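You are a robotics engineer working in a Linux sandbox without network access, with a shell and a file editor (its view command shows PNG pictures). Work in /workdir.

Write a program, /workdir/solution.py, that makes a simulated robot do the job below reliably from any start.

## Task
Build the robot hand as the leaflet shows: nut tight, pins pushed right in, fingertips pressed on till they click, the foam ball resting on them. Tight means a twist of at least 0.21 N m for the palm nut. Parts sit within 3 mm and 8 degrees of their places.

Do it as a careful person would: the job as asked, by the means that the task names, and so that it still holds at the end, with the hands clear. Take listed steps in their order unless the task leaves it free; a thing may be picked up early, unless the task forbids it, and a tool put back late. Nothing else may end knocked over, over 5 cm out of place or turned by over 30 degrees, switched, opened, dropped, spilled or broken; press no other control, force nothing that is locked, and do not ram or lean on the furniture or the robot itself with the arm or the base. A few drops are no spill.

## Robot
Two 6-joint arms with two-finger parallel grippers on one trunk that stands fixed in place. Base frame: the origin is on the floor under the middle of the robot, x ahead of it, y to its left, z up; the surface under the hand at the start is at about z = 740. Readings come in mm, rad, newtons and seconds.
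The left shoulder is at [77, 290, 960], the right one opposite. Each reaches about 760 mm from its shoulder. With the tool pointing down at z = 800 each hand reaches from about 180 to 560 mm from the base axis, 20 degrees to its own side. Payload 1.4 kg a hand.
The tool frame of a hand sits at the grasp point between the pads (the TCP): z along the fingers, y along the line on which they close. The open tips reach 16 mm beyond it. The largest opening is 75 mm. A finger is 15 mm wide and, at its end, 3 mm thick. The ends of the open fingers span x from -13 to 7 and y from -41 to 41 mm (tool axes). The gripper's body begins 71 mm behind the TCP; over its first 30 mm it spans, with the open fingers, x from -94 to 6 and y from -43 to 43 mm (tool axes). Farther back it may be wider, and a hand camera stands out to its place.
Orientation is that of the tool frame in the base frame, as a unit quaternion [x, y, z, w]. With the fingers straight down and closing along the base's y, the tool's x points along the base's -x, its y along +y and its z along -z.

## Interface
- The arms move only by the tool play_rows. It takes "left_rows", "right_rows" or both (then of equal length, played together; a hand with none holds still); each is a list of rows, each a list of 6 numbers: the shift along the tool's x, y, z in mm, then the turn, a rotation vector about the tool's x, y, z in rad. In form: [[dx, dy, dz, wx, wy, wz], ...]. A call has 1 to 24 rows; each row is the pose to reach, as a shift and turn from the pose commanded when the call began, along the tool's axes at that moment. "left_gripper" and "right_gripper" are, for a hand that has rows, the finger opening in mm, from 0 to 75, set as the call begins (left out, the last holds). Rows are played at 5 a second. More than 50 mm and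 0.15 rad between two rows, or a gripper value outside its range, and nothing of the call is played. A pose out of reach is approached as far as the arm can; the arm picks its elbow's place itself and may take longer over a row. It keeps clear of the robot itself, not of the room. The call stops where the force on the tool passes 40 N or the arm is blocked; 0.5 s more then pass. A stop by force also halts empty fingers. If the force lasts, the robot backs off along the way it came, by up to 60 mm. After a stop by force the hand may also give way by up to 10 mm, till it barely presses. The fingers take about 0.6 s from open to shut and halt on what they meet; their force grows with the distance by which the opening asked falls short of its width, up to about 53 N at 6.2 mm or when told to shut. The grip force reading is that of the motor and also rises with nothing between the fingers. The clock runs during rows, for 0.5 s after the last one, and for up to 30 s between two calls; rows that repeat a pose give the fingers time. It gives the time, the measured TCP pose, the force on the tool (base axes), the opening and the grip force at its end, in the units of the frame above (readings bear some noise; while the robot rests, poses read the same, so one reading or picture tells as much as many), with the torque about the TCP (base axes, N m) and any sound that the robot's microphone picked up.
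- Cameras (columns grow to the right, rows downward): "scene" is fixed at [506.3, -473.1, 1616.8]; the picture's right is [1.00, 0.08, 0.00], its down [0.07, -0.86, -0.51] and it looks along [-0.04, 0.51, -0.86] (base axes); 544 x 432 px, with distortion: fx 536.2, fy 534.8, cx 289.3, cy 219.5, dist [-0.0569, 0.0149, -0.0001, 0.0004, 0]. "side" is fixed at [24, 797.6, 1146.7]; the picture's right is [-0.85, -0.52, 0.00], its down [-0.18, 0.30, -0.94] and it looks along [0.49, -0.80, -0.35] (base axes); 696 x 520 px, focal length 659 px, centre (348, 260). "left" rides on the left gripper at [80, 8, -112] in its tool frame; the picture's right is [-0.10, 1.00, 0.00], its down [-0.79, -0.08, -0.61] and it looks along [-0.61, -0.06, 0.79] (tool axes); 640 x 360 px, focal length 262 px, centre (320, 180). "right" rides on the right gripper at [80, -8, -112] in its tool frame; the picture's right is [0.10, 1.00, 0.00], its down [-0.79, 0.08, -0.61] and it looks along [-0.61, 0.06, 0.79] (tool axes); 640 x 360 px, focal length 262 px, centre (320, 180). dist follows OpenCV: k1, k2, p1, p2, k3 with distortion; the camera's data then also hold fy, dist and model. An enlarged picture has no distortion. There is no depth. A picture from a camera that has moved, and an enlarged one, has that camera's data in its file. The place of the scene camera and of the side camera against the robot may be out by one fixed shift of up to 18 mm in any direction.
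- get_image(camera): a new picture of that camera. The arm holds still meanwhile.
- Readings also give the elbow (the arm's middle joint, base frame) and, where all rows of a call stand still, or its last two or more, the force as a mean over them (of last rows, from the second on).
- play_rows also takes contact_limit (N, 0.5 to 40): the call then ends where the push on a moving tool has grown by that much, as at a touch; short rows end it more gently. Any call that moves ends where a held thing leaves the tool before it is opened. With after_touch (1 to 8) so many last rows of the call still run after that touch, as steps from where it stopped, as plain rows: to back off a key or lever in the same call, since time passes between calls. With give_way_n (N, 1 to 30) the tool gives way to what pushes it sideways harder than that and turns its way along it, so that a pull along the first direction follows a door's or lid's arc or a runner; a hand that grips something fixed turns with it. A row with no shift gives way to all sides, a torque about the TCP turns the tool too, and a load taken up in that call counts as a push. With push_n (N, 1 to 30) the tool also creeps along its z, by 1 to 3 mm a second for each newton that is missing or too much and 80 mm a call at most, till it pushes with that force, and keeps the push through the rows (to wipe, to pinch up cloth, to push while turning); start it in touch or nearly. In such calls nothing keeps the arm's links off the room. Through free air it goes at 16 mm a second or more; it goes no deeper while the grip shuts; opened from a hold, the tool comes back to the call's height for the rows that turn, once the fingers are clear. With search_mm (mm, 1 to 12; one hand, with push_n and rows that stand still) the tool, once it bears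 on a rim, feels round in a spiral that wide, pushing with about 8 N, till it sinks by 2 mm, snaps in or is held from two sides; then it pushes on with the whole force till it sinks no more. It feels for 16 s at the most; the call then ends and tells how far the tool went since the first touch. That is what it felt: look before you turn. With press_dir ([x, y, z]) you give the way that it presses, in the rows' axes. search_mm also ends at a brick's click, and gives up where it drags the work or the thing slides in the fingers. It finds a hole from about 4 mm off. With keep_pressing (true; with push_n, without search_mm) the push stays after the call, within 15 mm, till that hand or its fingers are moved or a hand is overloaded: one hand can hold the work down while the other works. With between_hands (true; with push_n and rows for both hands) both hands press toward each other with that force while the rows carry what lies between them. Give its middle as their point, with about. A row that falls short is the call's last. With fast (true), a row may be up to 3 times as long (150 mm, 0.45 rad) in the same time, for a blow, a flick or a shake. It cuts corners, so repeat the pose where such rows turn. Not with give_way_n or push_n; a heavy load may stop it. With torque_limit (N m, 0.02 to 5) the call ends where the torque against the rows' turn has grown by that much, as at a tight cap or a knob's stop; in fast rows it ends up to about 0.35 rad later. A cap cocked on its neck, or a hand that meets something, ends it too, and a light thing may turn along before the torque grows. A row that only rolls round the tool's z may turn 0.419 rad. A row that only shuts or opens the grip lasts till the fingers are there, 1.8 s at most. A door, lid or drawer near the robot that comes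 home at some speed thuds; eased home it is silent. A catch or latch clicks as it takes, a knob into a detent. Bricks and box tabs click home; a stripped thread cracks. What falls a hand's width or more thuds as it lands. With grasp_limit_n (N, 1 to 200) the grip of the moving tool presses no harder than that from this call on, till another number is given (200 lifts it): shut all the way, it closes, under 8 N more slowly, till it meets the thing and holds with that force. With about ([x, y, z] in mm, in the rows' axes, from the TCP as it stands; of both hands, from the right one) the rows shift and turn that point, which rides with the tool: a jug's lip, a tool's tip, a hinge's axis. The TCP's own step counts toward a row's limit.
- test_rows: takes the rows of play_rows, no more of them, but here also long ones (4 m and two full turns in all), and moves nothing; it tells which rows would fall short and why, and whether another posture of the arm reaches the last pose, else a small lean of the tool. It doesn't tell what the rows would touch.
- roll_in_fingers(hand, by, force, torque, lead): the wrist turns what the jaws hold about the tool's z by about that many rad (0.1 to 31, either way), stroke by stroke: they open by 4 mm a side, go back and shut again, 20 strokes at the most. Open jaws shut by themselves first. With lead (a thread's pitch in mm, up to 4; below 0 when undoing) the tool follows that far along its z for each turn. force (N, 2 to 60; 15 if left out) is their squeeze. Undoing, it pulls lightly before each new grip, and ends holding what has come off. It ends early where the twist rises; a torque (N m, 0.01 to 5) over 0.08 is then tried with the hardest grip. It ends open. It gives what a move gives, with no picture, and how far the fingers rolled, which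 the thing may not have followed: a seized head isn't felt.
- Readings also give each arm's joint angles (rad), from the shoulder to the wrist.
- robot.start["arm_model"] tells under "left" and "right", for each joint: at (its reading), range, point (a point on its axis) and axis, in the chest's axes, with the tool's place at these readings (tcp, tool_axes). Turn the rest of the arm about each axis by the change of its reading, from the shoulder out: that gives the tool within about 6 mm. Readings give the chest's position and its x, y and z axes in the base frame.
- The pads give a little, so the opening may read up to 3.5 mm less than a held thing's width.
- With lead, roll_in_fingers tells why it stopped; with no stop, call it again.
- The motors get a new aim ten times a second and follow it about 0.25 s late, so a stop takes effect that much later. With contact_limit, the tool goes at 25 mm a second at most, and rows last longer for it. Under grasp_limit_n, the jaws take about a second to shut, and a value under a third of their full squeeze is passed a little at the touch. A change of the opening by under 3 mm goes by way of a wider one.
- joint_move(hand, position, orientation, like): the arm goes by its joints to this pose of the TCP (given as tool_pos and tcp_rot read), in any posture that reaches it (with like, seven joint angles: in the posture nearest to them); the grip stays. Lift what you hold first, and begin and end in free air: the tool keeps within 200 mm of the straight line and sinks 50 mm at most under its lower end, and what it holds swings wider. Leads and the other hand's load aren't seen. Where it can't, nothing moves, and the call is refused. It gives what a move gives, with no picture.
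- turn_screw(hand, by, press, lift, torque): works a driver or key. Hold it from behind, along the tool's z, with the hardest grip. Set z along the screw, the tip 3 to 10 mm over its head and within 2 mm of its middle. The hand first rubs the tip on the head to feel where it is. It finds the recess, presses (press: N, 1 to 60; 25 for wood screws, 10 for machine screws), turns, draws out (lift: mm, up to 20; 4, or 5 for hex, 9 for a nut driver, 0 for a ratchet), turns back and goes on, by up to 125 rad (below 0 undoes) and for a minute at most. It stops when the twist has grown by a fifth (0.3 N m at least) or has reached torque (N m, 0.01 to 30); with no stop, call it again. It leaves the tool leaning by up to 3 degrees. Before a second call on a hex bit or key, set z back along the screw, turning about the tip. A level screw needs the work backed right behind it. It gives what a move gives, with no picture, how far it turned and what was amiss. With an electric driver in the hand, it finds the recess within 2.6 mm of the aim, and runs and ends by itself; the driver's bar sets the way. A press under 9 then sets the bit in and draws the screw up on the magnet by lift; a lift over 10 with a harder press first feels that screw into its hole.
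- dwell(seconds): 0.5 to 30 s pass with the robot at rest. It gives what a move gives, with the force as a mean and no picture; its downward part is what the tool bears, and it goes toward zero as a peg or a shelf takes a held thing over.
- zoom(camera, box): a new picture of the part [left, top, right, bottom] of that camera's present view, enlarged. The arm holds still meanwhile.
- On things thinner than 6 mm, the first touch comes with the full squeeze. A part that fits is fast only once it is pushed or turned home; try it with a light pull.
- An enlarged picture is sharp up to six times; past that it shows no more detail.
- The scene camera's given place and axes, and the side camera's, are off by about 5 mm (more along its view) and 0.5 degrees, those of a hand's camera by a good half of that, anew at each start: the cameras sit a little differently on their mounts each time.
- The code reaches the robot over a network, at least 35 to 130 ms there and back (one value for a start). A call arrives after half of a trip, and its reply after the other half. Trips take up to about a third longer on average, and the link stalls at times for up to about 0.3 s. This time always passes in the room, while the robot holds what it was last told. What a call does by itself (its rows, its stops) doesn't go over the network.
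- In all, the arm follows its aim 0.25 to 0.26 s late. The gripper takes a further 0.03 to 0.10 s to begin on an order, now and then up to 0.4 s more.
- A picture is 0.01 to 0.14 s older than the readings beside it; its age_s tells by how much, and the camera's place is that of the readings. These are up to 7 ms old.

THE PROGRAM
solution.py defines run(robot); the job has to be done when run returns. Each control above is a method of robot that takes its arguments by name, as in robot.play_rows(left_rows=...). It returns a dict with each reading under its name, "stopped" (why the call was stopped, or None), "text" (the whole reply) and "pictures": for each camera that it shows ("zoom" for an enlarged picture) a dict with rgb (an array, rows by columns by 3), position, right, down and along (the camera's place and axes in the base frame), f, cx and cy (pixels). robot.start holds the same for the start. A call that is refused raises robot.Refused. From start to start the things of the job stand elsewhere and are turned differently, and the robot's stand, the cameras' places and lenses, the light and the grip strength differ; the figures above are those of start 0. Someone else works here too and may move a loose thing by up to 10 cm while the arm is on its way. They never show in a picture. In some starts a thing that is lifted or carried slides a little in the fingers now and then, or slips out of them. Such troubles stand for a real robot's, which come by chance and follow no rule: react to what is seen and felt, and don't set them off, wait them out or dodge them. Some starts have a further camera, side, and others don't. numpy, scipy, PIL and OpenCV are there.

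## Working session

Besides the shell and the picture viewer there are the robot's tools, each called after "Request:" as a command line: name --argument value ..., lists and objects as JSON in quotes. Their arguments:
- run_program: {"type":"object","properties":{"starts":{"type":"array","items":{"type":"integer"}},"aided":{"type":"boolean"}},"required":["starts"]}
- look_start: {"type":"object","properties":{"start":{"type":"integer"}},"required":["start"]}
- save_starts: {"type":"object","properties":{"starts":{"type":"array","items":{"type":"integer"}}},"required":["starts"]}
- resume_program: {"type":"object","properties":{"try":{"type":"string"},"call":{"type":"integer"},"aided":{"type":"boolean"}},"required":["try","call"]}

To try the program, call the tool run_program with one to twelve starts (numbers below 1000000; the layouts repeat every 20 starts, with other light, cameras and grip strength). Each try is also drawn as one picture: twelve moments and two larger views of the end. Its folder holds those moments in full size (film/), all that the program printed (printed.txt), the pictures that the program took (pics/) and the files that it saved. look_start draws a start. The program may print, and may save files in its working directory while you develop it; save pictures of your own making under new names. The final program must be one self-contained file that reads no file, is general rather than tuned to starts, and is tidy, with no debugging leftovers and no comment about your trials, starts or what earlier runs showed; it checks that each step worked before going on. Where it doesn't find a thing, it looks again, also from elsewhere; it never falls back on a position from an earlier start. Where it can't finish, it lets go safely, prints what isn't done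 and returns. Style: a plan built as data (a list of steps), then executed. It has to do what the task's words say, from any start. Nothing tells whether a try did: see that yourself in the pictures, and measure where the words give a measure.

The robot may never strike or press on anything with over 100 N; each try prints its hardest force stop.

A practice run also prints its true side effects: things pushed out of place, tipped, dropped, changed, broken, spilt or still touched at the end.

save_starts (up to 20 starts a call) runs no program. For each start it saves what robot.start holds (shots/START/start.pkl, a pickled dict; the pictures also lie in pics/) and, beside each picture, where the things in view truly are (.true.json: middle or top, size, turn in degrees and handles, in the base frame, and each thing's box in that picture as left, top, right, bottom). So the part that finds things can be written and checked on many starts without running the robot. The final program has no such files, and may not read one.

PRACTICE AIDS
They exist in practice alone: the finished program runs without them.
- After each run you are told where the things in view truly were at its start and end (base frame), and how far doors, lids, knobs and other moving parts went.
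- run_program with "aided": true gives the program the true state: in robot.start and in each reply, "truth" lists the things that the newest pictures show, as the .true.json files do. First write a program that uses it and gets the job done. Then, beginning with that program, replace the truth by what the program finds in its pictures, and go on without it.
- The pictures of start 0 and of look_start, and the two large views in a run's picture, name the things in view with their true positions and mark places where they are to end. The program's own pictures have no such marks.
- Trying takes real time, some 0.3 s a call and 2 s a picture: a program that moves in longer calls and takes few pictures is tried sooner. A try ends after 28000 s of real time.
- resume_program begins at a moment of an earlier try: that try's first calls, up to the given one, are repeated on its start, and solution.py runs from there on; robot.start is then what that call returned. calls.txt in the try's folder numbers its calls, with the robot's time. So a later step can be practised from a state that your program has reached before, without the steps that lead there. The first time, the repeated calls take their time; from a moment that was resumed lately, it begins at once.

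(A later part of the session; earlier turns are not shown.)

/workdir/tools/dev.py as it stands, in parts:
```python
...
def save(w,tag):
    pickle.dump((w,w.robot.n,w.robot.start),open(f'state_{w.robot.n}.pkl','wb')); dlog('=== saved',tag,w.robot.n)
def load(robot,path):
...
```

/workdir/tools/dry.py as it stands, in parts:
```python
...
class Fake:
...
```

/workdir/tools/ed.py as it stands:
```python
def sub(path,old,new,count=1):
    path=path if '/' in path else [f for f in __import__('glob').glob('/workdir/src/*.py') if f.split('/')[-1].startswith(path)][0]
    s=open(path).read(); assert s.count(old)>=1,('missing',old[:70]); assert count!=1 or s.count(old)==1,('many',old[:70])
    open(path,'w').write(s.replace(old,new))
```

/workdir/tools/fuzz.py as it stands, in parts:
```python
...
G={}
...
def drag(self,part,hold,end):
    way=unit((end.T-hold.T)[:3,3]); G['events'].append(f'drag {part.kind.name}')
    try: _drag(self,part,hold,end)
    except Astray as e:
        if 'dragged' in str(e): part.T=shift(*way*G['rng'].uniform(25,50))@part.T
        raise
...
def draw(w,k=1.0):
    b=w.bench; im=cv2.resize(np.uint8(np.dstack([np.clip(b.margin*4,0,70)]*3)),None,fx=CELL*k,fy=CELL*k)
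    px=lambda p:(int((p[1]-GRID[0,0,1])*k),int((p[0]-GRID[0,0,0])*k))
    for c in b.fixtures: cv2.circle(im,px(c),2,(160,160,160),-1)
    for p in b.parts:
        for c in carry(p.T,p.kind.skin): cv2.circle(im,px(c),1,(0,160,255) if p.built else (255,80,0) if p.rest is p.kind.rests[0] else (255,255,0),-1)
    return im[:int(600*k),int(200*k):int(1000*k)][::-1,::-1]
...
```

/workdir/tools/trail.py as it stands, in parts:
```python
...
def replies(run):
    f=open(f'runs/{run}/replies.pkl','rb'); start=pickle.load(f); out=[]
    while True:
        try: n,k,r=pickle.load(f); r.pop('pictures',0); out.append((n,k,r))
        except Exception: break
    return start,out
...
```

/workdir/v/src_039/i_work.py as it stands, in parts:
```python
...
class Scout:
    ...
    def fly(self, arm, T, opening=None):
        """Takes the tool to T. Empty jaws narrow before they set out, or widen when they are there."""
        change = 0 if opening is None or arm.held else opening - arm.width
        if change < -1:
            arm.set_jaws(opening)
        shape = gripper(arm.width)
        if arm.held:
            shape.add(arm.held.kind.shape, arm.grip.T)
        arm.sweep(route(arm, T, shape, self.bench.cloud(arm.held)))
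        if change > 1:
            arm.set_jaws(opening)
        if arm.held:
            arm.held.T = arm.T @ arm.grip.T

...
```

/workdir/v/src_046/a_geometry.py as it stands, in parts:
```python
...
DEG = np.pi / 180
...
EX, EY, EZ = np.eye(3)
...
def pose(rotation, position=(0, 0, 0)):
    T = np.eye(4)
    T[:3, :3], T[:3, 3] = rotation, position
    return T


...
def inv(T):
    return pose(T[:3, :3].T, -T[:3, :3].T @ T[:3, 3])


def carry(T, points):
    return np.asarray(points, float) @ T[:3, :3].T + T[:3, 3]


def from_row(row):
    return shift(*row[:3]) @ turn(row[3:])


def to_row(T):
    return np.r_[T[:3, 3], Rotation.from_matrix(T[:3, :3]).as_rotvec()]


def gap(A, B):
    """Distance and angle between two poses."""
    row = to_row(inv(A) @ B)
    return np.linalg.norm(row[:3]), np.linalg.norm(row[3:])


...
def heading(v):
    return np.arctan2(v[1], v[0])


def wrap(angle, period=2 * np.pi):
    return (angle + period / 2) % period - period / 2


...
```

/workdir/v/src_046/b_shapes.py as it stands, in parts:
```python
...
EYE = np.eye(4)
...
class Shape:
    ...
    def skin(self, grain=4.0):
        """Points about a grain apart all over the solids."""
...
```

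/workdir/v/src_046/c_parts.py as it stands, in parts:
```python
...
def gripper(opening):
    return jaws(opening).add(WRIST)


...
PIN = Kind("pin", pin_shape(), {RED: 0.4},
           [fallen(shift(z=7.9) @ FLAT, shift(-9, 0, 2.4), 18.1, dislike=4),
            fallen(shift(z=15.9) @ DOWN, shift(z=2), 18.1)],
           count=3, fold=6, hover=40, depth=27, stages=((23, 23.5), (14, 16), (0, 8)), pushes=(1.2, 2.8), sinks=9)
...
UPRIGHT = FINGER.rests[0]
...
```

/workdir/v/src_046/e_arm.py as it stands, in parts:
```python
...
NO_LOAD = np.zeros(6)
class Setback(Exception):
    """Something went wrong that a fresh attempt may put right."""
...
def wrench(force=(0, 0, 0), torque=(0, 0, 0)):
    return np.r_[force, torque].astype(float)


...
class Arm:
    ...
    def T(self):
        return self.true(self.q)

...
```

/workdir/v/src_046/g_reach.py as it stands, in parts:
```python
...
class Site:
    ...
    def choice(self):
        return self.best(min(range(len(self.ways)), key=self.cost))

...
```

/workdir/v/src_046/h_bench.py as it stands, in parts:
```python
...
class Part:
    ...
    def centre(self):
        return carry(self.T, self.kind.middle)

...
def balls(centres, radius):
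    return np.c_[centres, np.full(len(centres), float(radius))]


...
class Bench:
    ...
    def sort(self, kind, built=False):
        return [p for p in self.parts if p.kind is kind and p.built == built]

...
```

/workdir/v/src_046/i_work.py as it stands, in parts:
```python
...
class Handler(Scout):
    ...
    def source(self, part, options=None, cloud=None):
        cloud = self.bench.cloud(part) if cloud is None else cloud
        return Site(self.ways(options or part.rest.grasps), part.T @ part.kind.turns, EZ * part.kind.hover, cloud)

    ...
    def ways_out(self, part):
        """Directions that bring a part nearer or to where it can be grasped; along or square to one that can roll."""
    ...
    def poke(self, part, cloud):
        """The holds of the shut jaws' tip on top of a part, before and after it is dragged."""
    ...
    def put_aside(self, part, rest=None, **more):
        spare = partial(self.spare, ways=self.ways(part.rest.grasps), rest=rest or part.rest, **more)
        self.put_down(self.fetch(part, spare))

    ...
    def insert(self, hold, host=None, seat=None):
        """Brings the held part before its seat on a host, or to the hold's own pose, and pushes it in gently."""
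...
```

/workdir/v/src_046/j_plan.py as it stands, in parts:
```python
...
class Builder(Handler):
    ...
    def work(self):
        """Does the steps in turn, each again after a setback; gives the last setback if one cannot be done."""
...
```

```bash
cd /workdir && cat src/h_bench.py; sed -n 280,290p src/i_work.py; cat tools/fuzz.py | head -120
```

```text
# ---------------------------------------------------------------- what lies on the table

@dataclass(eq=False)
class Part:
    kind: Kind
    T: np.ndarray
    built: bool = False

    @property
    def centre(self):
        return carry(self.T, self.kind.middle)

    @property
    def rest(self):
        return self.kind.rest(self.T)

    @property
    def rolls(self):
        return self.kind.fold > 3 and abs(self.T[2, 2]) < 0.5


def joined(parts):
    """One shape of several parts, in the frame of the first."""
    shape = Shape()
    for part in parts:
        shape.add(part.kind.shape, inv(parts[0].T) @ part.T)
    return shape


def balls(centres, radius):
    return np.c_[centres, np.full(len(centres), float(radius))]


def inland(mask):
    """How far each cell lies inside a mask."""
    return CELL * cv2.distanceTransform(np.uint8(mask), cv2.DIST_L2, 5)


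def enclosed(mask):
    cells = np.uint8(mask)
    return cv2.fillConvexPoly(cells, cv2.convexHull(cv2.findNonZero(cells)), 1) > 0 if mask.any() else mask


def largest(mask):
    labels = cv2.connectedComponents(np.uint8(mask))[1]
    return mask & (labels == np.bincount(labels[mask], minlength=1).argmax())


class Bench:
    """Keeps the places of the parts, of the free table and of the things round them."""

    def __init__(self, arms):
        self.parts, self.margin = [], np.zeros(GRID.shape[:2])
        feet = np.array([arm.chain.points[0] for arm in arms])
        self.area = np.linalg.norm(GRID[:, :, None] - feet[:, :2], axis=3).min(2) < 830
        self.board = feet.mean(0) + BOARD
        board = self.board + corners((-80, -30), np.arange(-380, 381, 20), (-30, -85))
        self.fixtures = np.vstack([balls(board, 30), *(balls(feet + EZ * rise, 56) for rise in (10, 60, 110))])

    def sort(self, kind, built=False):
        return [p for p in self.parts if p.kind is kind and p.built == built]

    def missing(self, kind):
        return kind.count - sum(p.kind is kind for p in self.parts)

    @property
    def base(self):
        return self.sort(BASE, built=True)[0]

    @property
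    def built(self):
        return [p for p in self.parts if p.built]

    @property
    def body(self):
        """The wrist base and the parts that sit on it without play."""
        return [p for kind in (BASE, MOTOR, PLATE, NUT, PIN) for p in self.sort(kind, built=True)]

    def extent(self):
        """The middle and the radius of what is built."""
        top = joined([self.base, *self.built]).points()[:, 2].max()
        return carry(self.base.T, EZ * 0.45 * top), np.hypot(55, 0.45 * top)

    def move(self, part, T):
        """Gives a part a new pose; what is built together moves together."""
        change = from_row(to_row(T @ inv(part.T)))
        for other in self.built if part.built else [part]:
            other.T = change @ other.T

    def cloud(self, *without):
        skins = [balls(carry(p.T, p.kind.skin), 0 if p.built else 2) for p in self.parts if p not in without]
        return np.vstack([self.fixtures, *skins])

    def screens(self, view, centre, radius, *without):
        """The shapes of the parts that may stand before a ball of this radius."""
        sight = unit(view.T[:3, 3] - centre)
        found = []
        for part in self.parts:
            apart = part.centre - centre - max((part.centre - centre) @ sight, 0) * sight
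            if np.linalg.norm(apart) < radius + part.kind.radius:
                found += holders(part.kind, part.T)
                if part not in without:
                    found.append(Shape().add(part.kind.shape, part.T, 1.5 if part.kind is FINGER and part.built else 0))
        return found

    def measure(self, arm, view, parts, prior, reach=2.5, guesses=None):
        """Fits some parts as one body to a view from a hand; gives the pose of the first."""
        if parts[0].kind is FINGER:
            view = view.only((view.colours == BLUE) | shadow(view, TIP.shape, prior.T @ PEG @ shift(z=-5)))
        shape = joined(parts)
        points = carry(prior.T, shape.points())
        radius = np.linalg.norm(points - points.mean(0), axis=1).max()
        screens = [*self.screens(view, points.mean(0), radius, *parts), Shape().add(jaws(arm.width), arm.T)]
        fits = [refine(view, shape, prior, screens)]
        if reach > 2.5:
            grain = 0.5 + radius / 100
            starts = slide(view, shape, guesses or [prior.T], screens, reach, grain, level=parts[0] is not arm.held)
            fits += [refine(view, shape, prior, screens, start, 3 * grain) for start in starts[:2 + len(starts) // 8]]
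        return max(fits, key=lambda fit: fit.merit - 0.05 * gap(fit.T, prior.T)[0])

    def discover(self, view, kinds, tumbled=False):
        """Looks all over a view for the parts that are missing; tells whether all are found."""
        for part in self.parts:
            view.colours[shadow(view, part.kind.shape, part.T, 3)] = KNOWN
        for kind in kinds:
            while self.missing(kind):
                screens = [Shape().add(p.kind.shape, p.T) for p in self.parts if p.kind.radius > 24]
                fit = find(view, kind, kind.rests if tumbled else kind.rests[:1], self.area, screens)
                if fit.score < FOUND:
                    break
                view.colours[shadow(view, kind.shape, fit.T, 1)] = KNOWN
                part = Part(kind, fit.T, kind is BASE)
                if all(np.linalg.norm(p.centre - part.centre) > 15 for p in self.sort(kind)):
                    self.parts.append(part)
        return not any(map(self.missing, kinds))

    def rediscover(self, view):
        """Looks all over a view for what is built."""
        shape = joined([self.base, *(p for p in self.built if p.kind is not BASE)])
        whole = replace(BASE, shape=shape, fold=1, gloss=0.25)
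        fit = find(view, whole, whole.rests, self.area)
        if fit.score > FOUND:
            self.move(self.base, fit.T)
        return fit.score > FOUND

    def chart(self, view):
        """Maps the free table, the leaflet that leans back on it and the yellow bin."""
        for part in self.parts:
            view.colours[shadow(view, part.kind.shape, part.T, 4)] = DARK if part.kind in (FINGER, BALL) else GREEN

        def patches(colour, size):
            cells = np.uint8(from_above(view, view.colours == colour, TABLE) > 0.5)
            cells = cv2.morphologyEx(cells, cv2.MORPH_CLOSE, np.ones((size, size)))
            return cv2.morphologyEx(cells, cv2.MORPH_OPEN, np.ones((size + 4, size + 4))) > 0

        free = largest(patches(GREEN, 3))
        covered = (inland(enclosed(free)) > 15) & ~free & (np.linalg.norm(GRID, axis=2) > 520)
        leaflet = largest(patches(LIGHT, 9) & covered) * np.minimum(1.9 * inland(~free), 340)
        columns = np.dstack([GRID, np.maximum(leaflet, patches(BRASS, 9) * 130)])[::4, ::4].reshape(-1, 3)
        stacks = [(x, y, TABLE + z) for x, y, high in columns for z in np.arange(high, max(high - 50, 0), -14)]
        self.fixtures = np.vstack([self.fixtures, balls(np.reshape(stacks, (-1, 3)), 7)])
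        self.margin, self.area = inland(free), self.area & (free | ~enclosed(leaflet > 0))

    def free_places(self, radius, cloud):
        """Places on the table with this much room round them."""
        places = GRID[::7, ::7][self.margin[::7, ::7] > radius]
        return places[(cdist(places, cloud[::3, :2]) - cloud[::3, 3]).min(1) > radius]
    def stops(self, part, rest, cloud):
        """Poses in which a part could be put down, nearby and all over, each with its like poses."""
        kind, places = part.kind, self.bench.free_places(part.kind.radius + 22, cloud)
        places = places[cdist(places, [arm.chain.foot for arm in self.arms]).min(1) < 660]
        nearest = np.argsort(np.linalg.norm(places - part.centre[:2], axis=1))
        places = np.vstack([places[nearest[:40]], places[::len(places) // 100 + 1]])
        if not len(places):
            raise Setback(f"no room to put the {kind.name} down")
        return np.array([T @ kind.turns for place in places for T in kind.resting(rest, place, 30 * DEG)])

    def reach_for(self, part, hold):
"""kinematic runs from saved states with parts moved and dropped at random; reports failures and collisions"""
import sys; sys.path.insert(0,'/workdir/tools')
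from dry import *
import traceback,io,contextlib
G={}
def plausible(w,part,T):
    pts=carry(T,part.kind.skin); c=carry(T,part.kind.middle)
    i=np.round((c[:2]-GRID[0,0])/CELL).astype(int)
    if (i<0).any() or (i>=GRID.shape[:2]).any() or w.bench.margin[tuple(i)]<part.kind.radius: return False
    if np.linalg.norm(pts[:,:2]-w.bench.base.T[:2,3],axis=1).min()<56 and part.kind is not BASE: return False
    return cdist(pts,w.bench.cloud(part)[:,:3]).min()>6
def sight(self,arm,part,known=None):
    rng=G['rng']; G['target']=part
    if not known and part.rest is not UPRIGHT and part.kind not in (BASE,BALL) and rng.random()<G['move']:
        for _ in range(20):
            a=rng.uniform(0,7); c=part.centre
            T=shift(*(c+rng.uniform(30,100)*np.array([np.cos(a),np.sin(a),0])))@turn(EZ*rng.uniform(-.5,.5))@shift(*-c)@part.T
            if plausible(self,part,T) and np.linalg.norm(self.nearest_foot(part)-T[:2,3])<700:
                part.T=T; G['events'].append(f'move {part.kind.name} {part.centre[:2].round()}'); raise Astray('moved',part)
    return Fit(part.T,np.eye(6),.9,100)
Scout.sight=sight
def muster(self,kinds,near=None):
    lost=[p for p in G['parts'] if p not in self.bench.parts]
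    if lost and near is not None:
        for arm in self.out:
            T=self.viewpoint(arm,np.r_[near[:2],TABLE],400 if arm.held else 340)
            if T is not None:
                with suppress(Setback): self.travel(arm,T,75)
    for p in lost: p.T=G['true'].pop(p,p.T)
    self.bench.parts=list(G['parts'])
Scout.muster=muster
_drag=Handler.drag
def drag(self,part,hold,end):
    way=unit((end.T-hold.T)[:3,3]); G['events'].append(f'drag {part.kind.name}')
    try: _drag(self,part,hold,end)
    except Astray as e:
        if 'dragged' in str(e): part.T=shift(*way*G['rng'].uniform(25,50))@part.T
        raise
Handler.drag=drag
_sweep=Arm.sweep
def sweep(self,path):
    rng,w,part=G['rng'],G['w'],self.held
    if part and part.kind is not BASE and rng.random()<G['drop']:
        cut=rng.integers(1,len(path)); c=self.true(path[cut-1])[:2,3]
        for _ in range(30):
            rests=[r for r in part.kind.rests if r is not UPRIGHT]
            T=standing(*(c+rng.normal(0,35,2)),rng.uniform(0,7))@inv(standing(0,0,0))@part.kind.resting(rests[rng.integers(len(rests))],(0,0),7)[0]
            if plausible(w,part,T):
                _sweep(self,path[:cut]); self.width=self.robot.r[self.side+'_grip_width']=0; G['true'][part]=T
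                G['events'].append(f'drop {part.kind.name} rest {part.kind.rests.index(part.kind.rest(T))} {T[:2,3].round()}'); raise Setback('dropped')
    _sweep(self,path)
Arm.sweep=sweep
_play=Fake.play_rows
def play_rows(s,**k):
    side='left' if 'left_rows' in k else 'right'; arm=s.w.arms[side=='right']; T0,w0=arm.T,arm.width
    r=_play(s,**k); stack=[f.name for f in traceback.extract_stack()[::-1]]
    if k.get(side+'_gripper')==0 and 'fly' in stack: r[side+'_grip_width']=0
    w1=r[side+'_grip_width']; T1=arm.true(arm.chain.inverse(pose(Rotation.from_quat(r[side+'_tcp_rot']).as_matrix(),r[side+'_tool_pos'])))
    skip=[arm.held,G.get('target') if 'sweep' not in stack else None]
    if w1<47 and 'clamp' in stack or 'screw' in stack: skip+=s.w.bench.built
    for p in s.w.bench.parts:
        if p in skip or p in G['true'] or np.linalg.norm(p.centre-T1[:3,3])>330: continue
        cl=carry(p.T,p.kind.skin)
        for sh in (1,) if 'sweep' in stack else (.33,.66,1):
            d=gripper(w0+(w1-w0)*sh).distance(carry(inv(blend(T0,T1,sh)),cl)).min()
            if d<-1.2: G['hits'].setdefault((p.kind.name,'<'.join(n for n in stack[2:8] if n not in('g','follow'))),round(d,1))
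    return r
Fake.play_rows=play_rows
def fuzz(seed,verbose=False):
    rng=np.random.default_rng(seed)
    runs=sorted(glob.glob('/workdir/runs/0[234][9043]_start*/state_*.pkl')); runs=[f for f in runs if f.split('/')[-2][:3] in('029','030','034','043')]
    class R: start=None; Refused=Exception
    while True:
        f=runs[rng.integers(len(runs))]
        try: w=load(R,f[len('/workdir/runs/'):])
        except Exception: continue
        if 3<len(w.todo)<len(w.plan)-4: break
    r=Fake.__new__(Fake); r.start=w.robot.start; r.r=dict(max((a.reply for a in w.arms),key=lambda x:x['clock'])); r.n=r.rows=r.turned=r.looks=0; r.w=w; w.robot=r
    for a in w.arms: a.robot=r; a.sent=a.read; a.halted=False
    r.cmd={a.side:a.sent for a in w.arms}
    G.update(rng=rng,w=w,parts=list(w.bench.parts),true={},events=[],hits={},move=.2,drop=.06,target=None)
    devlib.LOGF[0]=sys.stdout if verbose else open(os.devnull,'w')
    todo=list(w.todo); kinds={s.kind for s in todo[:3]}|({FINGER} if any('sockets' in s.text for s in todo[:3]) else set()); w.todo=todo[:max(i for i,s in enumerate(todo) if s.kind in kinds-{None})+1]; out=io.StringIO(); t0=time.process_time()
    with contextlib.redirect_stdout(sys.stdout if verbose else out): sb=w.work()
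    odd=[l for l in out.getvalue().split('\n') if l and not l.endswith(('moved','dropped','within reach'))]
    print(seed,f[14:-4],'FAIL' if w.todo else 'ok',round(time.process_time()-t0),len(G['events']),*([G['events'][-4:],sorted(set(odd)),G['hits']] if w.todo or odd or G['hits'] else []),flush=True)
    if w.todo: print('   ',' < '.join(f.name for f in traceback.extract_tb(sb.__traceback__)[::-1]),flush=True)
    if w.todo:
        w.robot=None
        for a in w.arms: a.robot=None
        w.plan=None; w.todo=[s.text for s in w.todo]; pickle.dump(w,open(f'/tmp/fz/fail_{seed}.pkl','wb'))
    return w
def failed(seed):
    w=pickle.load(open(f'/tmp/fz/fail_{seed}.pkl','rb')); w.plan=make_plan(); w.todo=[s for s in w.plan if s.text in w.todo]; return w
def draw(w,k=1.0):
    b=w.bench; im=cv2.resize(np.uint8(np.dstack([np.clip(b.margin*4,0,70)]*3)),None,fx=CELL*k,fy=CELL*k)
    px=lambda p:(int((p[1]-GRID[0,0,1])*k),int((p[0]-GRID[0,0,0])*k))
    for c in b.fixtures: cv2.circle(im,px(c),2,(160,160,160),-1)
    for p in b.parts:
        for c in carry(p.T,p.kind.skin): cv2.circle(im,px(c),1,(0,160,255) if p.built else (255,80,0) if p.rest is p.kind.rests[0] else (255,255,0),-1)
    return im[:int(600*k),int(200*k):int(1000*k)][::-1,::-1]
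if __name__=='__main__':
    os.makedirs('/tmp/fz',exist_ok=True); os.chdir('/tmp/fz')
    if len(sys.argv)==2: fuzz(int(sys.argv[1]),True)
    else:
        for k in range(int(sys.argv[1]),int(sys.argv[2])): fuzz(k)
```

```bash
cd /workdir && cat tools/stub.py tools/dev.py tools/devlib.py tools/ed.py | head -170; cat runs/046_start228/printed.txt | cut -c1-200; cat runs/046_start221/printed.txt | cut -c1-200
```

```text
import sys; sys.path.insert(0,'/workdir/tools')
from devlib import *
def run(robot): dev_run(robot)
"""development helpers: exec'd after devlib in the same namespace"""
import pickle,time,os
from PIL import Image
np.set_printoptions(suppress=True,linewidth=200,precision=1)
def truth_parts(truth):
    out=[]
    for t in truth:
        c=t['centre']; n=t['name']; y=t['yaw']*DEG
        if 'base' in n: out.append(Part(BASE,standing(*c[:2],y+90*DEG)))
        elif 'plate' in n: out.append(Part(PLATE,standing(*c[:2],y+90*DEG)@shift(-11.3)))
        elif 'motor' in n: out.append(Part(MOTOR,standing(*c[:2])))
        elif 'nut' in n: out.append(Part(NUT,standing(*c[:2])))
        elif 'robot finger' in n: out.append(Part(FINGER,standing(*c[:2],y,795.4)@turn(-EY*2*DEG)@shift(9.2,0,-47.5)))
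        elif 'pin' in n: out.append(Part(PIN,standing(*c[:2],y+90*DEG)@shift(-6)@PIN.rests[0]))
        elif 'fingertip' in n: out.append(Part(TIP,standing(*c[:2])))
        elif 'ball' in n: out.append(Part(BALL,standing(*c[:2])))
    return out
def rd(T):
    r=to_row(T); r[3:]/=DEG; return r
def overlay(view,shape,T,screens,up=1.5):
    im=cv2.resize(view.rgb,None,fx=up,fy=up,interpolation=cv2.INTER_CUBIC)
    tr=Trace(view,shape,T,screens,most=700)
    if len(tr.points):
        tr.seek(4); m,t=tr.misses(T,max(1,0.3*view.scale(T[:3,3])))
        for p,tt in zip(tr.pixels,t): cv2.circle(im,tuple(np.round(((p+.5)*up-.5)*16).astype(int).tolist()),12,(0,255,0) if tt>.3 else (255,0,255),-1,cv2.LINE_AA,4)
    return im
FITS=[0]; LOGF=[None]
def dlog(*a):
    if LOGF[0] is None: LOGF[0]=open('dev.txt','w',buffering=1)
    print(*a,file=LOGF[0])
_measure=Bench.measure
KEEP=[True]
def measure(self,arm,view,parts,prior,*a,**k):
    f=_measure(self,arm,view,parts,prior,*a,**k); FITS[0]+=1
    part=parts[0]; shape=joined(parts); pts=carry(f.T,shape.points()); c=pts.mean(0)
    scr=self.screens(view,c,np.linalg.norm(pts-c,axis=1).max(),*parts)+[Shape().add(jaws(arm.width),arm.T)]
    if KEEP[0]:
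        os.makedirs('fit',exist_ok=True); im=overlay(view,shape,f.T,scr); cv2.putText(im,f'{FITS[0]} {f.score:.2f}',(5,25),0,.8,(255,255,0),2); Image.fromarray(im).save(f'fit/{FITS[0]:03d}.jpg',quality=85)
        pickle.dump(dict(call=arm.robot.n,f=view.f,centre=view.centre,C=view.T,tool=arm.T,width=arm.width,held=arm.held,parts=parts,all=self.parts,prior=prior,fit=f,args=(a,k)),open(f'fit/{FITS[0]:03d}.pkl','wb'))
    d=carry(f.T,part.kind.middle)-carry(prior.T,part.kind.middle)
    dlog(f'  fit {FITS[0]} c{arm.robot.n} t={arm.reply["clock"]:.0f} {arm.side[0]} {part.kind.name}{"*" if part is arm.held else ""}{"+%d"%(len(parts)-1) if len(parts)>1 else ""} s={f.score:.2f} n={f.length:.0f} d={d} r={rd(f.T@inv(prior.T))[3:]} z={f.T[2,3]-TABLE:.1f} tilt={f.T[:2,2]/DEG}')
    return f
Bench.measure=measure
import copyreg
KINDS_BY_NAME={k.name:k for k in (BASE,MOTOR,PLATE,NUT,FINGER,PIN,TIP,BALL)}
def _kind(n): return KINDS_BY_NAME[n]
copyreg.pickle(Kind,lambda k:(_kind,(k.name,)))
def _none(): return None
class Counting:
    def __init__(s,robot,n=0): s.r=robot; s.n=n; s.start=robot.start; s.Refused=robot.Refused; s.truth=None; s.pics=0; s.log=open('replies.txt','w',buffering=1); s.rec=open('replies.pkl','wb',buffering=0); pickle.dump(robot.start,s.rec)
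    def __reduce__(s): return (_none,())
    def __getattr__(s,name):
        f=getattr(s.r,name)
        def call(**k):
            s.n+=1; r=f(**k); s.truth=r.get('truth',s.truth); s.pics+=bool(r.get('pictures'))
            extra={a:b for a,b in r.items() if not a.startswith(('left_','right_','chest')) and a not in('stopped','text','clock','pictures','truth','taken') and 'stop' not in a and 'joints allow' not in a and 'of its own' not in a}
            if extra or r.get('stopped'): dlog('   call',s.n,name,r.get('stopped'),extra)
            print(f'#{s.n} {name}',r['text'],file=s.log)
            pickle.dump((name,k,{**r,'pictures':{c:{**p,'rgb':cv2.imencode('.png',np.uint8(p['rgb']))[1]} for c,p in r.get('pictures',{}).items()}}),s.rec)
            if r.get('clock',0)>LIMIT[0]: print('TIME LIMIT'); raise Enough
            return r
        return call
LIMIT=[2600]
def save(w,tag):
    pickle.dump((w,w.robot.n,w.robot.start),open(f'state_{w.robot.n}.pkl','wb')); dlog('=== saved',tag,w.robot.n)
def load(robot,path):
    w,n,start=pickle.load(open('/workdir/runs/'+path,'rb')); w.robot=Counting(robot,n); w.robot.start=start
    for a in w.arms: a.robot=w.robot
    for arm, other in permutations(w.arms):
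        if not hasattr(arm,'neighbour'):
            links = other.chain.links(other.joints(folded(other, PARKED)))
            joints = [carry(links[j], other.chain.points[j]) for j in (1, 2, 3)]
            arm.neighbour = balls(np.linspace(joints[:2], joints[1:], 7).reshape(-1, 3), 56)
    if not hasattr(w.bench,'area'): w.bench.area=np.ones(GRID.shape[:2],bool)
    plan=w.plan=make_plan(); w.todo=plan[[s.text for s in plan].index(w.todo[0].text):]
    return w
def _logged(cls,name,text):
    f=getattr(cls,name)
    def g(self,*a,**k):
        r=f(self,*a,**k); dlog(' ',name,text(self,r,*a)); return r
    setattr(cls,name,g)
def _hold(h): return f'{h.arm.side[0]} lean {-np.arcsin((h.T@h.grasp.tool)[2,0])/DEG:.0f} open {h.opening:.0f} cost {h.cost:.2f}'
_logged(Handler,'pick',lambda s,r,p,h:f'{p.kind.name} {_hold(h)} w={h.arm.width} at {h.T[:2,3]}')
_logged(Handler,'put_down',lambda s,r,h:f'{_hold(h)} at {h.T[:2,3]} yaw {heading(h.T[:3,0])/DEG:.0f}')
_logged(Handler,'insert',lambda s,r,h,*a:f'{_hold(h)} load={h.arm.load[:3]} F={h.arm.reply[h.arm.side+"_wrist_force"]}')
_logged(Handler,'press',lambda s,r,a,tool,out,aim,least:f'c{a.robot.n} aim {aim} {r} at {(a.T-tool)[:3,3]@out:.1f} side={np.cross(out,np.cross((a.T-tool)[:3,3],out))} push {np.linalg.norm(a.load):.1f} F={a.reply[a.side+"_wrist_force"]}')
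_logged(Scout,'inspect',lambda s,r,a,p,h:f'{p.kind.name} {r:.2f}')
_route=route
def route(arm,goal,shape,cloud,*a):
    p=_route(arm,goal,shape,cloud,*a); rm=[room(arm,shape,arm.true(q),cloud) for q in p]
    if min(rm)<min(8,rm[0]-2,rm[-1]-2): dlog('   tight route',np.round(rm).astype(int).tolist())
    return p
class Enough(BaseException): pass
def dev_run(robot,state=None,until=None,first=None):
    import traceback
    w=load(robot,state) if state else Builder(Counting(robot),make_plan())
    t0=time.process_time()
    class Todo(list):
        def __reduce__(s): return (list,(list(s),))
        def __getitem__(s,i):
            r=list.__getitem__(s,i)
            if isinstance(i,slice):
                w.todo=Todo(r); save(w,f'after {list.__getitem__(s,0).text} t={max(a.reply["clock"] for a in w.arms):.0f} cpu={time.process_time()-t0:.0f}')
                if until and until in list.__getitem__(s,0).text: raise Enough
                return w.todo
            return r
    w.todo=Todo(w.todo); rec=Builder.recover
    def recover(self,sb): dlog('!!! setback',sb,' < '.join(f.name for f in traceback.extract_tb(sb.__traceback__)[::-1])); return rec(self,sb)
    Builder.recover=recover
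    try:
        if first: first(w)
        sb=w.work()
    except Enough: return
    if w.todo:
        print('FAILED at',w.todo[0].text)
        for action in (w.recover,w.withdraw):
            with suppress(Setback,robot.Refused): action(sb)
    else: print('built')
def simulate_drops(plan):
    """plan: {kind name: (nth sweep with it in the jaws, share of the way)}"""
    sweep=Arm.sweep; count={}
    def dropping(self,path):
        if self.held:
            k=self.held.kind.name; count[k]=count.get(k,0)+1
            if k in plan and count[k]==plan[k][0]:
                cut=int(len(path)*plan[k][1]); dlog('### simulated drop',k,cut,len(path))
                if cut: sweep(self,path[:cut])
                dlog('### at',(self.T@self.grip.T)[:3,3])
                self.goal=self.true(path[cut:cut+3][-1]); self.play([q+self.strain(q,self.load) for q in path[cut:cut+3]],self.width+8); self.set_jaws(0)
                raise Setback(f'simulated drop')
        sweep(self,path)
    Arm.sweep=dropping
_settle=Arm.settle
def settle(self,T,within=1.0,*a):
    n=self.robot.n; _settle(self,T,within,*a); dlog(f'    settle {self.side[0]} within {within} calls {self.robot.n-n} gap {gap(self.T,T)[0]:.1f} lead {np.round(self.lead*1000).astype(int)}')
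Arm.settle=settle
import glob,os
os.environ.setdefault('OMP_NUM_THREADS','1')
for _f in sorted(glob.glob('/workdir/src/[a-y]_*.py'))+['/workdir/tools/dev.py']:
    exec(compile(open(_f).read(),_f,'exec'))
def sub(path,old,new,count=1):
    path=path if '/' in path else [f for f in __import__('glob').glob('/workdir/src/*.py') if f.split('/')[-1].startswith(path)][0]
    s=open(path).read(); assert s.count(old)>=1,('missing',old[:70]); assert count!=1 or s.count(old)==1,('many',old[:70])
    open(path,'w').write(s.replace(old,new))
stand the wrist base within reach: the pin had to be dragged within reach
stand the wrist base within reach: no hand gets at the pin
stand the wrist base within reach: no hand gets at the pin
stand the wrist base within reach: no hand gets at the pin
stand the wrist base within reach: no hand gets at the pin
stand the wrist base within reach: no hand gets at the pin
stand the wrist base within reach: no hand gets at the pin
stand the wrist base within reach: no hand gets at the pin
stand the wrist base within reach: no hand gets at the pin
Not done: stand the wrist base within reach; take the arms' bearings there; put the first motor on the wrist base; put the second motor on the wrist base; put the third motor on the wrist base; put th
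stand the wrist base within reach: the motor had to be dragged within reach
stand the wrist base within reach: the motor had to be dragged within reach
stand the wrist base within reach: the left arm stopped in row 11 (left hand): the held thing left the tool; the commanded pose is now the measured one
stand the wrist base within reach: the pin is not where it was
stand the wrist base within reach: the right arm stopped in row 9 (right hand): the held thing left the tool; the commanded pose is now the measured one
stand the wrist base within reach: the jaws do not get round the wrist base
stand the wrist base within reach: the jaws do not get round the wrist base
The hand is built.
```

```bash
cd /workdir && cat tools/trail.py | head -40; grep -n "left the tool" runs/0*/dev.txt | cut -c1-150 | head -30
```

```text
import sys; sys.path.insert(0,'/workdir/tools')
from devlib import *
np.set_printoptions(precision=3)
def replies(run):
    f=open(f'runs/{run}/replies.pkl','rb'); start=pickle.load(f); out=[]
    while True:
        try: n,k,r=pickle.load(f); r.pop('pictures',0); out.append((n,k,r))
        except Exception: break
    return start,out
def trails(run):
    start,reps=replies(run); rows=[]
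    ch={s:Chain(start['arm_model'][s],np.array(start['chest position'])) for s in ('left','right')}
    rp=lambda r,s:pose(Rotation.from_quat(r[f'{s}_tcp_rot']).as_matrix(),r[f'{s}_tool_pos'])
    sent={s:rp(start,s) for s in ch}; halted={s:0 for s in ch}
    for i,(n,k,r) in enumerate(reps):
        for s in ch:
            if f'{s}_rows' in k:
                sent[s]=sent[s]@from_row(np.array(k[f'{s}_rows'][-1]))
                if r['stopped']: halted[s]+=1; sent[s]=rp(r,s)
                d=ch[s].inverse(sent[s])-ch[s].inverse(rp(r,s))
                rows.append((i+1,s,halted[s],k.get(f'{s}_gripper'),d,len(k[f'{s}_rows']),ch[s].inverse(rp(r,s))))
    return ch,rows,reps
if __name__=='__main__':
    for run in sys.argv[1:]:
        ch,rows,reps=trails(run)
        for s in ch:
            D=np.array([rows[j-1][4] for j in range(1,len(rows)) if rows[j][1]==s and rows[j][3]==0 and not rows[j][2]])
            if len(D): print(run,s[0],len(D),'min',D.min(0),'max',D.max(0))
    print(ch['left'].low,ch['left'].high)
runs/019_start0/dev.txt:132:   call 730 play_rows stopped in row 13 (left hand): the held thing left the tool; the commanded pose is now the measured 
runs/019_start0/dev.txt:133:!!! setback the left arm stopped in row 13 (left hand): the held thing left the tool; the commanded pose is now the measur
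runs/022_start33/dev.txt:153:   call 226 play_rows stopped in row 3 (left hand): the held thing left the tool; the commanded pose is now the measured 
runs/022_start33/dev.txt:154:!!! setback the left arm stopped in row 3 (left hand): the held thing left the tool; the commanded pose is now the measur
runs/022_start33/dev.txt:350:   call 620 play_rows stopped in row 10 (right hand): the held thing left the tool; the commanded pose is now the measure
runs/022_start33/dev.txt:351:!!! setback the right arm stopped in row 10 (right hand): the held thing left the tool; the commanded pose is now the mea
runs/022_start34/dev.txt:99:   call 141 play_rows stopped in row 9 (left hand): the held thing left the tool; the commanded pose is now the measured o
runs/022_start34/dev.txt:100:!!! setback the left arm stopped in row 9 (left hand): the held thing left the tool; the commanded pose is now the measur
runs/022_start39/dev.txt:213:   call 334 play_rows stopped in row 14 (left hand): the held thing left the tool; the commanded pose is now the measured
runs/022_start39/dev.txt:214:!!! setback the left arm stopped in row 14 (left hand): the held thing left the tool; the commanded pose is now the measu
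runs/024_start47/dev.txt:120:   call 192 play_rows stopped in row 3 (left hand): the held thing left the tool; the commanded pose is now the measured 
runs/024_start47/dev.txt:121:!!! setback the left arm stopped in row 3 (left hand): the held thing left the tool; the commanded pose is now the measur
runs/024_start47/dev.txt:191:   call 325 play_rows stopped in row 10 (left hand): the held thing left the tool; the commanded pose is now the measured
runs/024_start47/dev.txt:192:!!! setback the left arm stopped in row 10 (left hand): the held thing left the tool; the commanded pose is now the measu
runs/025_start41/dev.txt:235:   call 427 play_rows stopped in row 13 (left hand): the held thing left the tool; the commanded pose is now the measured
runs/025_start41/dev.txt:236:!!! setback the left arm stopped in row 13 (left hand): the held thing left the tool; the commanded pose is now the measu
runs/025_start45/dev.txt:210:   call 317 play_rows stopped in row 3 (left hand): the held thing left the tool; the commanded pose is now the measured 
runs/025_start45/dev.txt:211:!!! setback the left arm stopped in row 3 (left hand): the held thing left the tool; the commanded pose is now the measur
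runs/025_start47/dev.txt:416:   call 587 play_rows stopped in row 8 (right hand): the held thing left the tool; the commanded pose is now the measured
runs/025_start47/dev.txt:417:!!! setback the right arm stopped in row 8 (right hand): the held thing left the tool; the commanded pose is now the meas
runs/028_start51/dev.txt:129:   call 221 play_rows stopped in row 8 (left hand): the held thing left the tool; the commanded pose is now the measured 
runs/028_start51/dev.txt:130:!!! setback the left arm stopped in row 8 (left hand): the held thing left the tool; the commanded pose is now the measur
runs/028_start56/dev.txt:120:   call 189 play_rows stopped in row 3 (left hand): the held thing left the tool; the commanded pose is now the measured 
runs/028_start56/dev.txt:121:!!! setback the left arm stopped in row 3 (left hand): the held thing left the tool; the commanded pose is now the measur
runs/029_start55/dev.txt:141:   call 236 play_rows stopped in row 8 (left hand): the held thing left the tool; the commanded pose is now the measured 
runs/029_start55/dev.txt:142:!!! setback the left arm stopped in row 8 (left hand): the held thing left the tool; the commanded pose is now the measur
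runs/029_start65/dev.txt:201:   call 354 play_rows stopped in row 2 (left hand): the held thing left the tool; the commanded pose is now the measured 
runs/029_start65/dev.txt:202:!!! setback the left arm stopped in row 2 (left hand): the held thing left the tool; the commanded pose is now the measur
runs/029_start66/dev.txt:207:   call 282 play_rows stopped in row 10 (left hand): the held thing left the tool; the commanded pose is now the measured
runs/029_start66/dev.txt:208:!!! setback the left arm stopped in row 10 (left hand): the held thing left the tool; the commanded pose is now the measu
```

```bash
cd /workdir && mkdir -p /tmp/w && cat > /tmp/w/st.py <<'E'
import sys; sys.path.insert(0,'/workdir/tools')
from trail import *
import subprocess
np.set_printoptions(precision=1)
runs=sorted({l.split('/')[1] for l in subprocess.getoutput('grep -l "left the tool" runs/0*/dev.txt').split()})
rp=lambda r,s:pose(Rotation.from_quat(r[f'{s}_tcp_rot']).as_matrix(),r[f'{s}_tool_pos'])
for run in runs[-14:]:
    try: start,reps=replies(run)
    except Exception as e: continue
    for i,(n,k,r) in enumerate(reps):
        if r.get('stopped') and 'left the tool' in r['stopped']:
            s='left' if 'left_rows' in k else 'right'; rel=EYE; X=[]
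            for n2,k2,r2 in reps[i+1:]:
                if f'{s}_rows' in k2:
                    if r2['stopped']: break
                    rel=rel@from_row(np.array(k2[f'{s}_rows'][-1]))
                    if np.abs(k2[f'{s}_rows']).max()<1e-6 and r2[f'{s}_grip_width']>10: X.append(to_row(inv(rp(r,s))@rp(r2,s)@inv(rel)))
            if X:
                m=np.median(X,0); print(run,i+1,s,'w before',reps[i-1][2].get(f'{s}_grip_width'),'after',r[f'{s}_grip_width'],len(X),rp(r,s)[:3,:3]@m[:3],m[3:]/DEG)
E
python /tmp/w/st.py
```

```text
028_start51 221 left w before 24.9 after 0.0 50 [ 0.6  2.5 -2. ] [-0.3  0.2 -0.1]
028_start56 189 left w before 26.5 after 0.0 49 [-1.3  0.5 -3.5] [0.4 0.1 0.1]
029_start55 236 left w before 24.8 after 0.0 41 [-0.5  1.4 -0.4] [-0.2  0.3  0. ]
029_start65 354 left w before 0.0 after 0.0 34 [ 0.3  0.4 -0.6] [-0.1 -0.1  0.1]
029_start66 282 left w before 26.5 after 0.0 40 [1.  1.2 0.2] [-0.2  0.1  0.1]
034_start86 83 left w before 7.5 after 0.0 68 [ 0.8 -1.   0.3] [ 0. -0.  0.]
034_start87 79 left w before 25.0 after 0.0 89 [0.8 0.3 2.7] [-0.3 -0.3  0. ]
034_start87 734 left w before 17.1 after 0.0 25 [ 1.5 -0.5  3.1] [ 0.5  0.  -0.1]
034_start87 860 left w before 14.6 after 0.0 23 [-0.4 -1.2  0.6] [ 0.2 -0.1  0.1]
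043_start140 376 left w before 26.5 after 0.0 36 [2.3 1.5 0.2] [-0.4  0.  -0. ]
043_start143 669 right w before 17.1 after 0.0 46 [0.1 0.  1. ] [ 0.1 -0.1  0.3]
043_start144 230 left w before 25.0 after 0.0 55 [ 0.2  1.3 -1.9] [-0.3  0.2 -0.4]
043_start147 237 left w before 24.8 after 0.0 57 [ 3.  -0.4 -0.1] [-0.  -0.4 -0.1]
045_start152 293 right w before 25.2 after 0.0 52 [-1.7  1.8  3.3] [-0.1 -0.3 -0.1]
045_start152 973 left w before 14.8 after 0.0 13 [ 0.  -0.2  0.8] [-0.1 -0.   0.1]
045_start155 861 right w before 0.6 after 0.6 27 [-0.9  3.   1.6] [-0.5 -0.1  0.1]
045_start155 947 left w before 14.6 after 0.0 15 [-1.5  1.2 -3.7] [-0.   0.6  0.1]
```

```bash
cd /workdir && cat > /tmp/w/e1.py <<'E'
import sys; sys.path.insert(0,'tools')
from ed import sub
sub('e_','''    def burden(self):
        return wrench(EZ * self.held.kind.weight) if self.held else NO_LOAD
''','''    @property
    def dropped(self):
        return self.held is not None and self.width < 4

    def burden(self):
        return wrench(EZ * self.held.kind.weight) if self.held and not self.dropped else NO_LOAD
''')
sub('j_','if arm.held and arm.width < 4:','if arm.dropped:')
sub('j_','ATTEMPTS = 9','ATTEMPTS = 14')
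sub('i_','''        far = np.linalg.norm(foot - part.centre[:2]) > 620
        for way in sorted(([foot] if far else places) - part.centre[:2], key=np.linalg.norm):
            angle = heading(way) - part.rolls * wrap(heading(way) - heading(part.T[:3, 2]), np.pi / 2)
            if all(np.cos(angle - other) < 0.8 for other in taken):
''','''        far = np.linalg.norm(foot - part.centre[:2]) > 620

        def askew(way):
            return part.rolls * wrap(heading(way) - heading(part.T[:3, 2]), np.pi / 2)

        ways = ([foot] if far else places) - part.centre[:2]
        for way in sorted(ways, key=lambda w: (abs(askew(w)) > 0.12, np.linalg.norm(w))):
            angle = heading(way) - askew(way)
            if all(np.cos(angle - other) < 0.8 for other in taken):
''')
sub('i_','''        """Makes room for a grasp on a part: puts a neighbour aside or, failing that, drags the part itself."""
        loose = [p for p in self.bench.parts if not p.built and p.rest is not UPRIGHT and gap(p.T, part.T)[0] < 250]
        for dragging, other in product((False, True), sorted(loose, key=lambda p: gap(p.T, part.T)[0])):
            cloud = self.bench.cloud(part, other)
            holds = self.poke(part, cloud) if dragging and part in loose else [self.source(part, cloud=cloud).choice()]
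            if holds[0] and other is part:
                return self.drag(part, *holds)
            if holds[0] and self.source(other).choice():
                hulls = [carry(h.T @ h.grasp.tool, gripper(h.opening).skin(12)) for h in holds]
                return self.put_aside(other, reserved=[balls(np.vstack(hulls), 2)])
        raise Setback(f"no hand gets at the {part.kind.name}")
''','''        """Makes room for a grasp on a part: puts neighbours aside or, failing that, drags the part itself."""
        loose = [p for p in self.bench.parts if not p.built and p.rest is not UPRIGHT and gap(p.T, part.T)[0] < 250]
        blockers = sorted((p for p in loose if self.source(p).choice()), key=lambda p: gap(p.T, part.T)[0])
        dragging = part in loose and not self.source(part, cloud=self.bench.cloud(part, *blockers)).choice()

        def holds_without(others):
            cloud = self.bench.cloud(part, *others)
            return self.poke(part, cloud) if dragging else [self.source(part, cloud=cloud).choice()]

        holds = holds_without(blockers)
        if not holds[0]:
            raise Setback(f"no hand gets at the {part.kind.name}")
        for other in blockers[::-1]:
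            fewer = [p for p in blockers if p is not other]
            found = holds_without(fewer)
            if found[0]:
                holds, blockers = found, fewer
        if not blockers:
            self.drag(part, *holds)
        hulls = [carry(h.T @ h.grasp.tool, gripper(h.opening).skin(12)) for h in holds]
        for other in blockers:
            self.put_aside(other, reserved=[balls(np.vstack(hulls), 2)])
''')
E
python /tmp/w/e1.py && cat > /tmp/w/d2.py <<'E'
import sys; sys.path.insert(0,'/workdir/tools')
from fuzz import *
os.chdir('/tmp/w')
class R: start=None; Refused=Exception
w=load(R,'047_start228/state_69.pkl'); b=w.bench
r=Fake.__new__(Fake); r.start=w.robot.start; r.r=dict(max((a.reply for a in w.arms),key=lambda x:x['clock'])); r.n=r.rows=r.turned=r.looks=0; r.w=w; w.robot=r
for a in w.arms: a.robot=r; a.sent=a.read; a.halted=False
r.cmd={a.side:a.sent for a in w.arms}
G.update(rng=np.random.default_rng(0),w=w,parts=list(w.bench.parts),true={},events=[],hits={},move=0,drop=0,target=None)
devlib.LOGF[0]=open('/tmp/w/log.txt','w',buffering=1)
a=draw(w)
pin=min(b.sort(PIN),key=lambda p:p.centre[0]); print(pin.centre,pin.T[:3,2],list(w.ways_out(pin)))
w.todo=w.todo[:1]; print(w.todo[0].text); t=time.time(); print(w.work(),time.time()-t,G['events'],G['hits'])
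Image.fromarray(np.vstack([a,draw(w)])).save('/tmp/m.png')
E
python /tmp/w/d2.py; grep -v settle /tmp/w/log.txt | cut -c1-150
```

```text
[212.6 119.2 745.6] [-0.9  0.5 -0. ] [array([-0.5, -0.9,  0. ]), array([ 0.9, -0.5,  0. ])]
stand the wrist base within reach
None 15.95848560333252 [] {}
  pick fingertip l lean 11 open 36 cost 0.02 w=15 at [300.   91.4]
  put_down l lean 11 open 36 cost 0.10 at [350. 156.] yaw -30
  pick fingertip l lean -11 open 36 cost 0.05 w=15 at [293.2  39.6]
  put_down l lean -11 open 36 cost 0.11 at [245. -12.] yaw -75
  pick pin l lean -32 open 38 cost 0.34 w=17.1 at [207.5 122.3]
  put_down l lean -33 open 38 cost 0.37 at [224. 120.] yaw -90
  pick pin l lean -0 open 38 cost 0.01 w=17.1 at [342.   27.6]
  put_down l lean -0 open 38 cost 0.04 at [323.8  -9. ] yaw -30
  pick fingertip l lean 11 open 36 cost 0.02 w=15 at [350. 156.]
  put_down l lean 11 open 36 cost 0.15 at [329. 282.] yaw 0
  pick wrist base l lean -0 open 28 cost 0.01 w=7 at [447.4 156.9]
  put_down l lean -0 open 28 cost 0.00 at [371. 135.] yaw -4
```

```bash
cd /workdir && cat tools/tipbias.py; python tools/tipbias.py 045 | tail -40
```

```text
import glob,re,sys,numpy as np
from scipy.spatial.transform import Rotation
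np.set_printoptions(suppress=True,precision=1,linewidth=200)
rows=[]
for f in sorted(glob.glob(f'runs/{sys.argv[1]}_*/dev.txt')):
    rep={int(x.split()[0]):x for x in ('\n'+open(f.replace('dev.txt','replies.txt')).read()).split('\n#')[1:]}
    blocks=re.split(r'=== saved after ',open(f).read())
    for b,nx in zip(blocks,blocks[1:]):
        if 'fingertip on' in nx[:60]:
            pr=re.findall(r'press c(\d+) aim 4 (\w+) at (\S+) side=\[(.*?)\] push (\S+)',b); ins=re.findall(r'insert (\w) lean (\S+)',b)[-1]
            side={'l':'left','r':'right'}[ins[0]]; c=int(pr[-1][0])
            Rm=Rotation.from_quat(eval(re.findall(side+'_tcp_rot: (.*)',rep[c])[0])).as_matrix()
            y=Rm[:,1]; x=np.cross(y,[0,0,1]); s=np.array(pr[-1][3].split(),float)
            c0=int(re.findall(r'fit \d+ c(\d+) .* finger s',b)[-1]); st=int(re.findall(r'within 0.8 calls (\d+)',b)[-1]) if 'within 0.8' in b else 2
            nud=1.2*[0,1,-1,2,-2][(len(pr)-1)%5]
            rows.append((ins[0]=='l',float(ins[1]),len(pr),c-c0-st-1,s@x+nud,s@y,float(pr[-1][2])))
r=np.array(rows)
for name,m in [('all',r[:,2]>0),('first',r[:,2]==1),('retry',r[:,2]>1),('left',r[:,0]==1),('right',r[:,0]==0),('direct',(r[:,2]==1)&(r[:,3]<=1)),('felt',(r[:,2]==1)&(r[:,3]>1))]+[(f'lean{a}',abs(r[:,1]-a)<5.5) for a in(-11,0,11,22,33,44)]:
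    if m.any(): print(name,m.sum(),'retry %.2f'%np.mean(r[m,2]>1),'mean',r[m,4:].mean(0),'sd',r[m,4:].std(0))
print(r[r[:,2]>1])
all 27 retry 0.15 mean [-0.7  0.2  5.6] sd [1.4 0.8 0.3]
first 23 retry 0.00 mean [-0.6  0.3  5.6] sd [1.4 0.9 0.3]
retry 4 retry 1.00 mean [-1.4  0.   5.5] sd [1.2 0.4 0.1]
left 17 retry 0.06 mean [-0.8  0.1  5.5] sd [1.6 0.8 0.3]
right 10 retry 0.30 mean [-0.4  0.5  5.6] sd [1.  0.8 0.3]
direct 2 retry 0.00 mean [ 0.1 -0.2  5.3] sd [2.4 0.5 0.1]
felt 21 retry 0.00 mean [-0.6  0.3  5.6] sd [1.2 0.9 0.3]
lean-11 1 retry 0.00 mean [-1.5 -0.8  5.1] sd [0. 0. 0.]
lean0 5 retry 0.20 mean [-0.5  0.1  5.7] sd [1.7 0.6 0.1]
lean11 11 retry 0.18 mean [-0.2  0.3  5.6] sd [1.1 0.8 0.2]
lean22 7 retry 0.00 mean [-0.9  0.4  5.6] sd [1.5 1.  0.4]
lean33 2 retry 0.00 mean [-1.8 -0.1  5. ] sd [1.2 0.8 0. ]
lean44 1 retry 1.00 mean [-1.9  0.3  5.3] sd [0. 0. 0.]
[[ 1.   2.   2.   2.  -2.9  0.4  5.6]
 [ 0.   9.   3.   2.   0.3 -0.6  5.6]
 [ 0.  45.   2.   3.  -1.9  0.3  5.3]
 [ 0.   9.   3.   2.  -0.9  0.1  5.6]]
```

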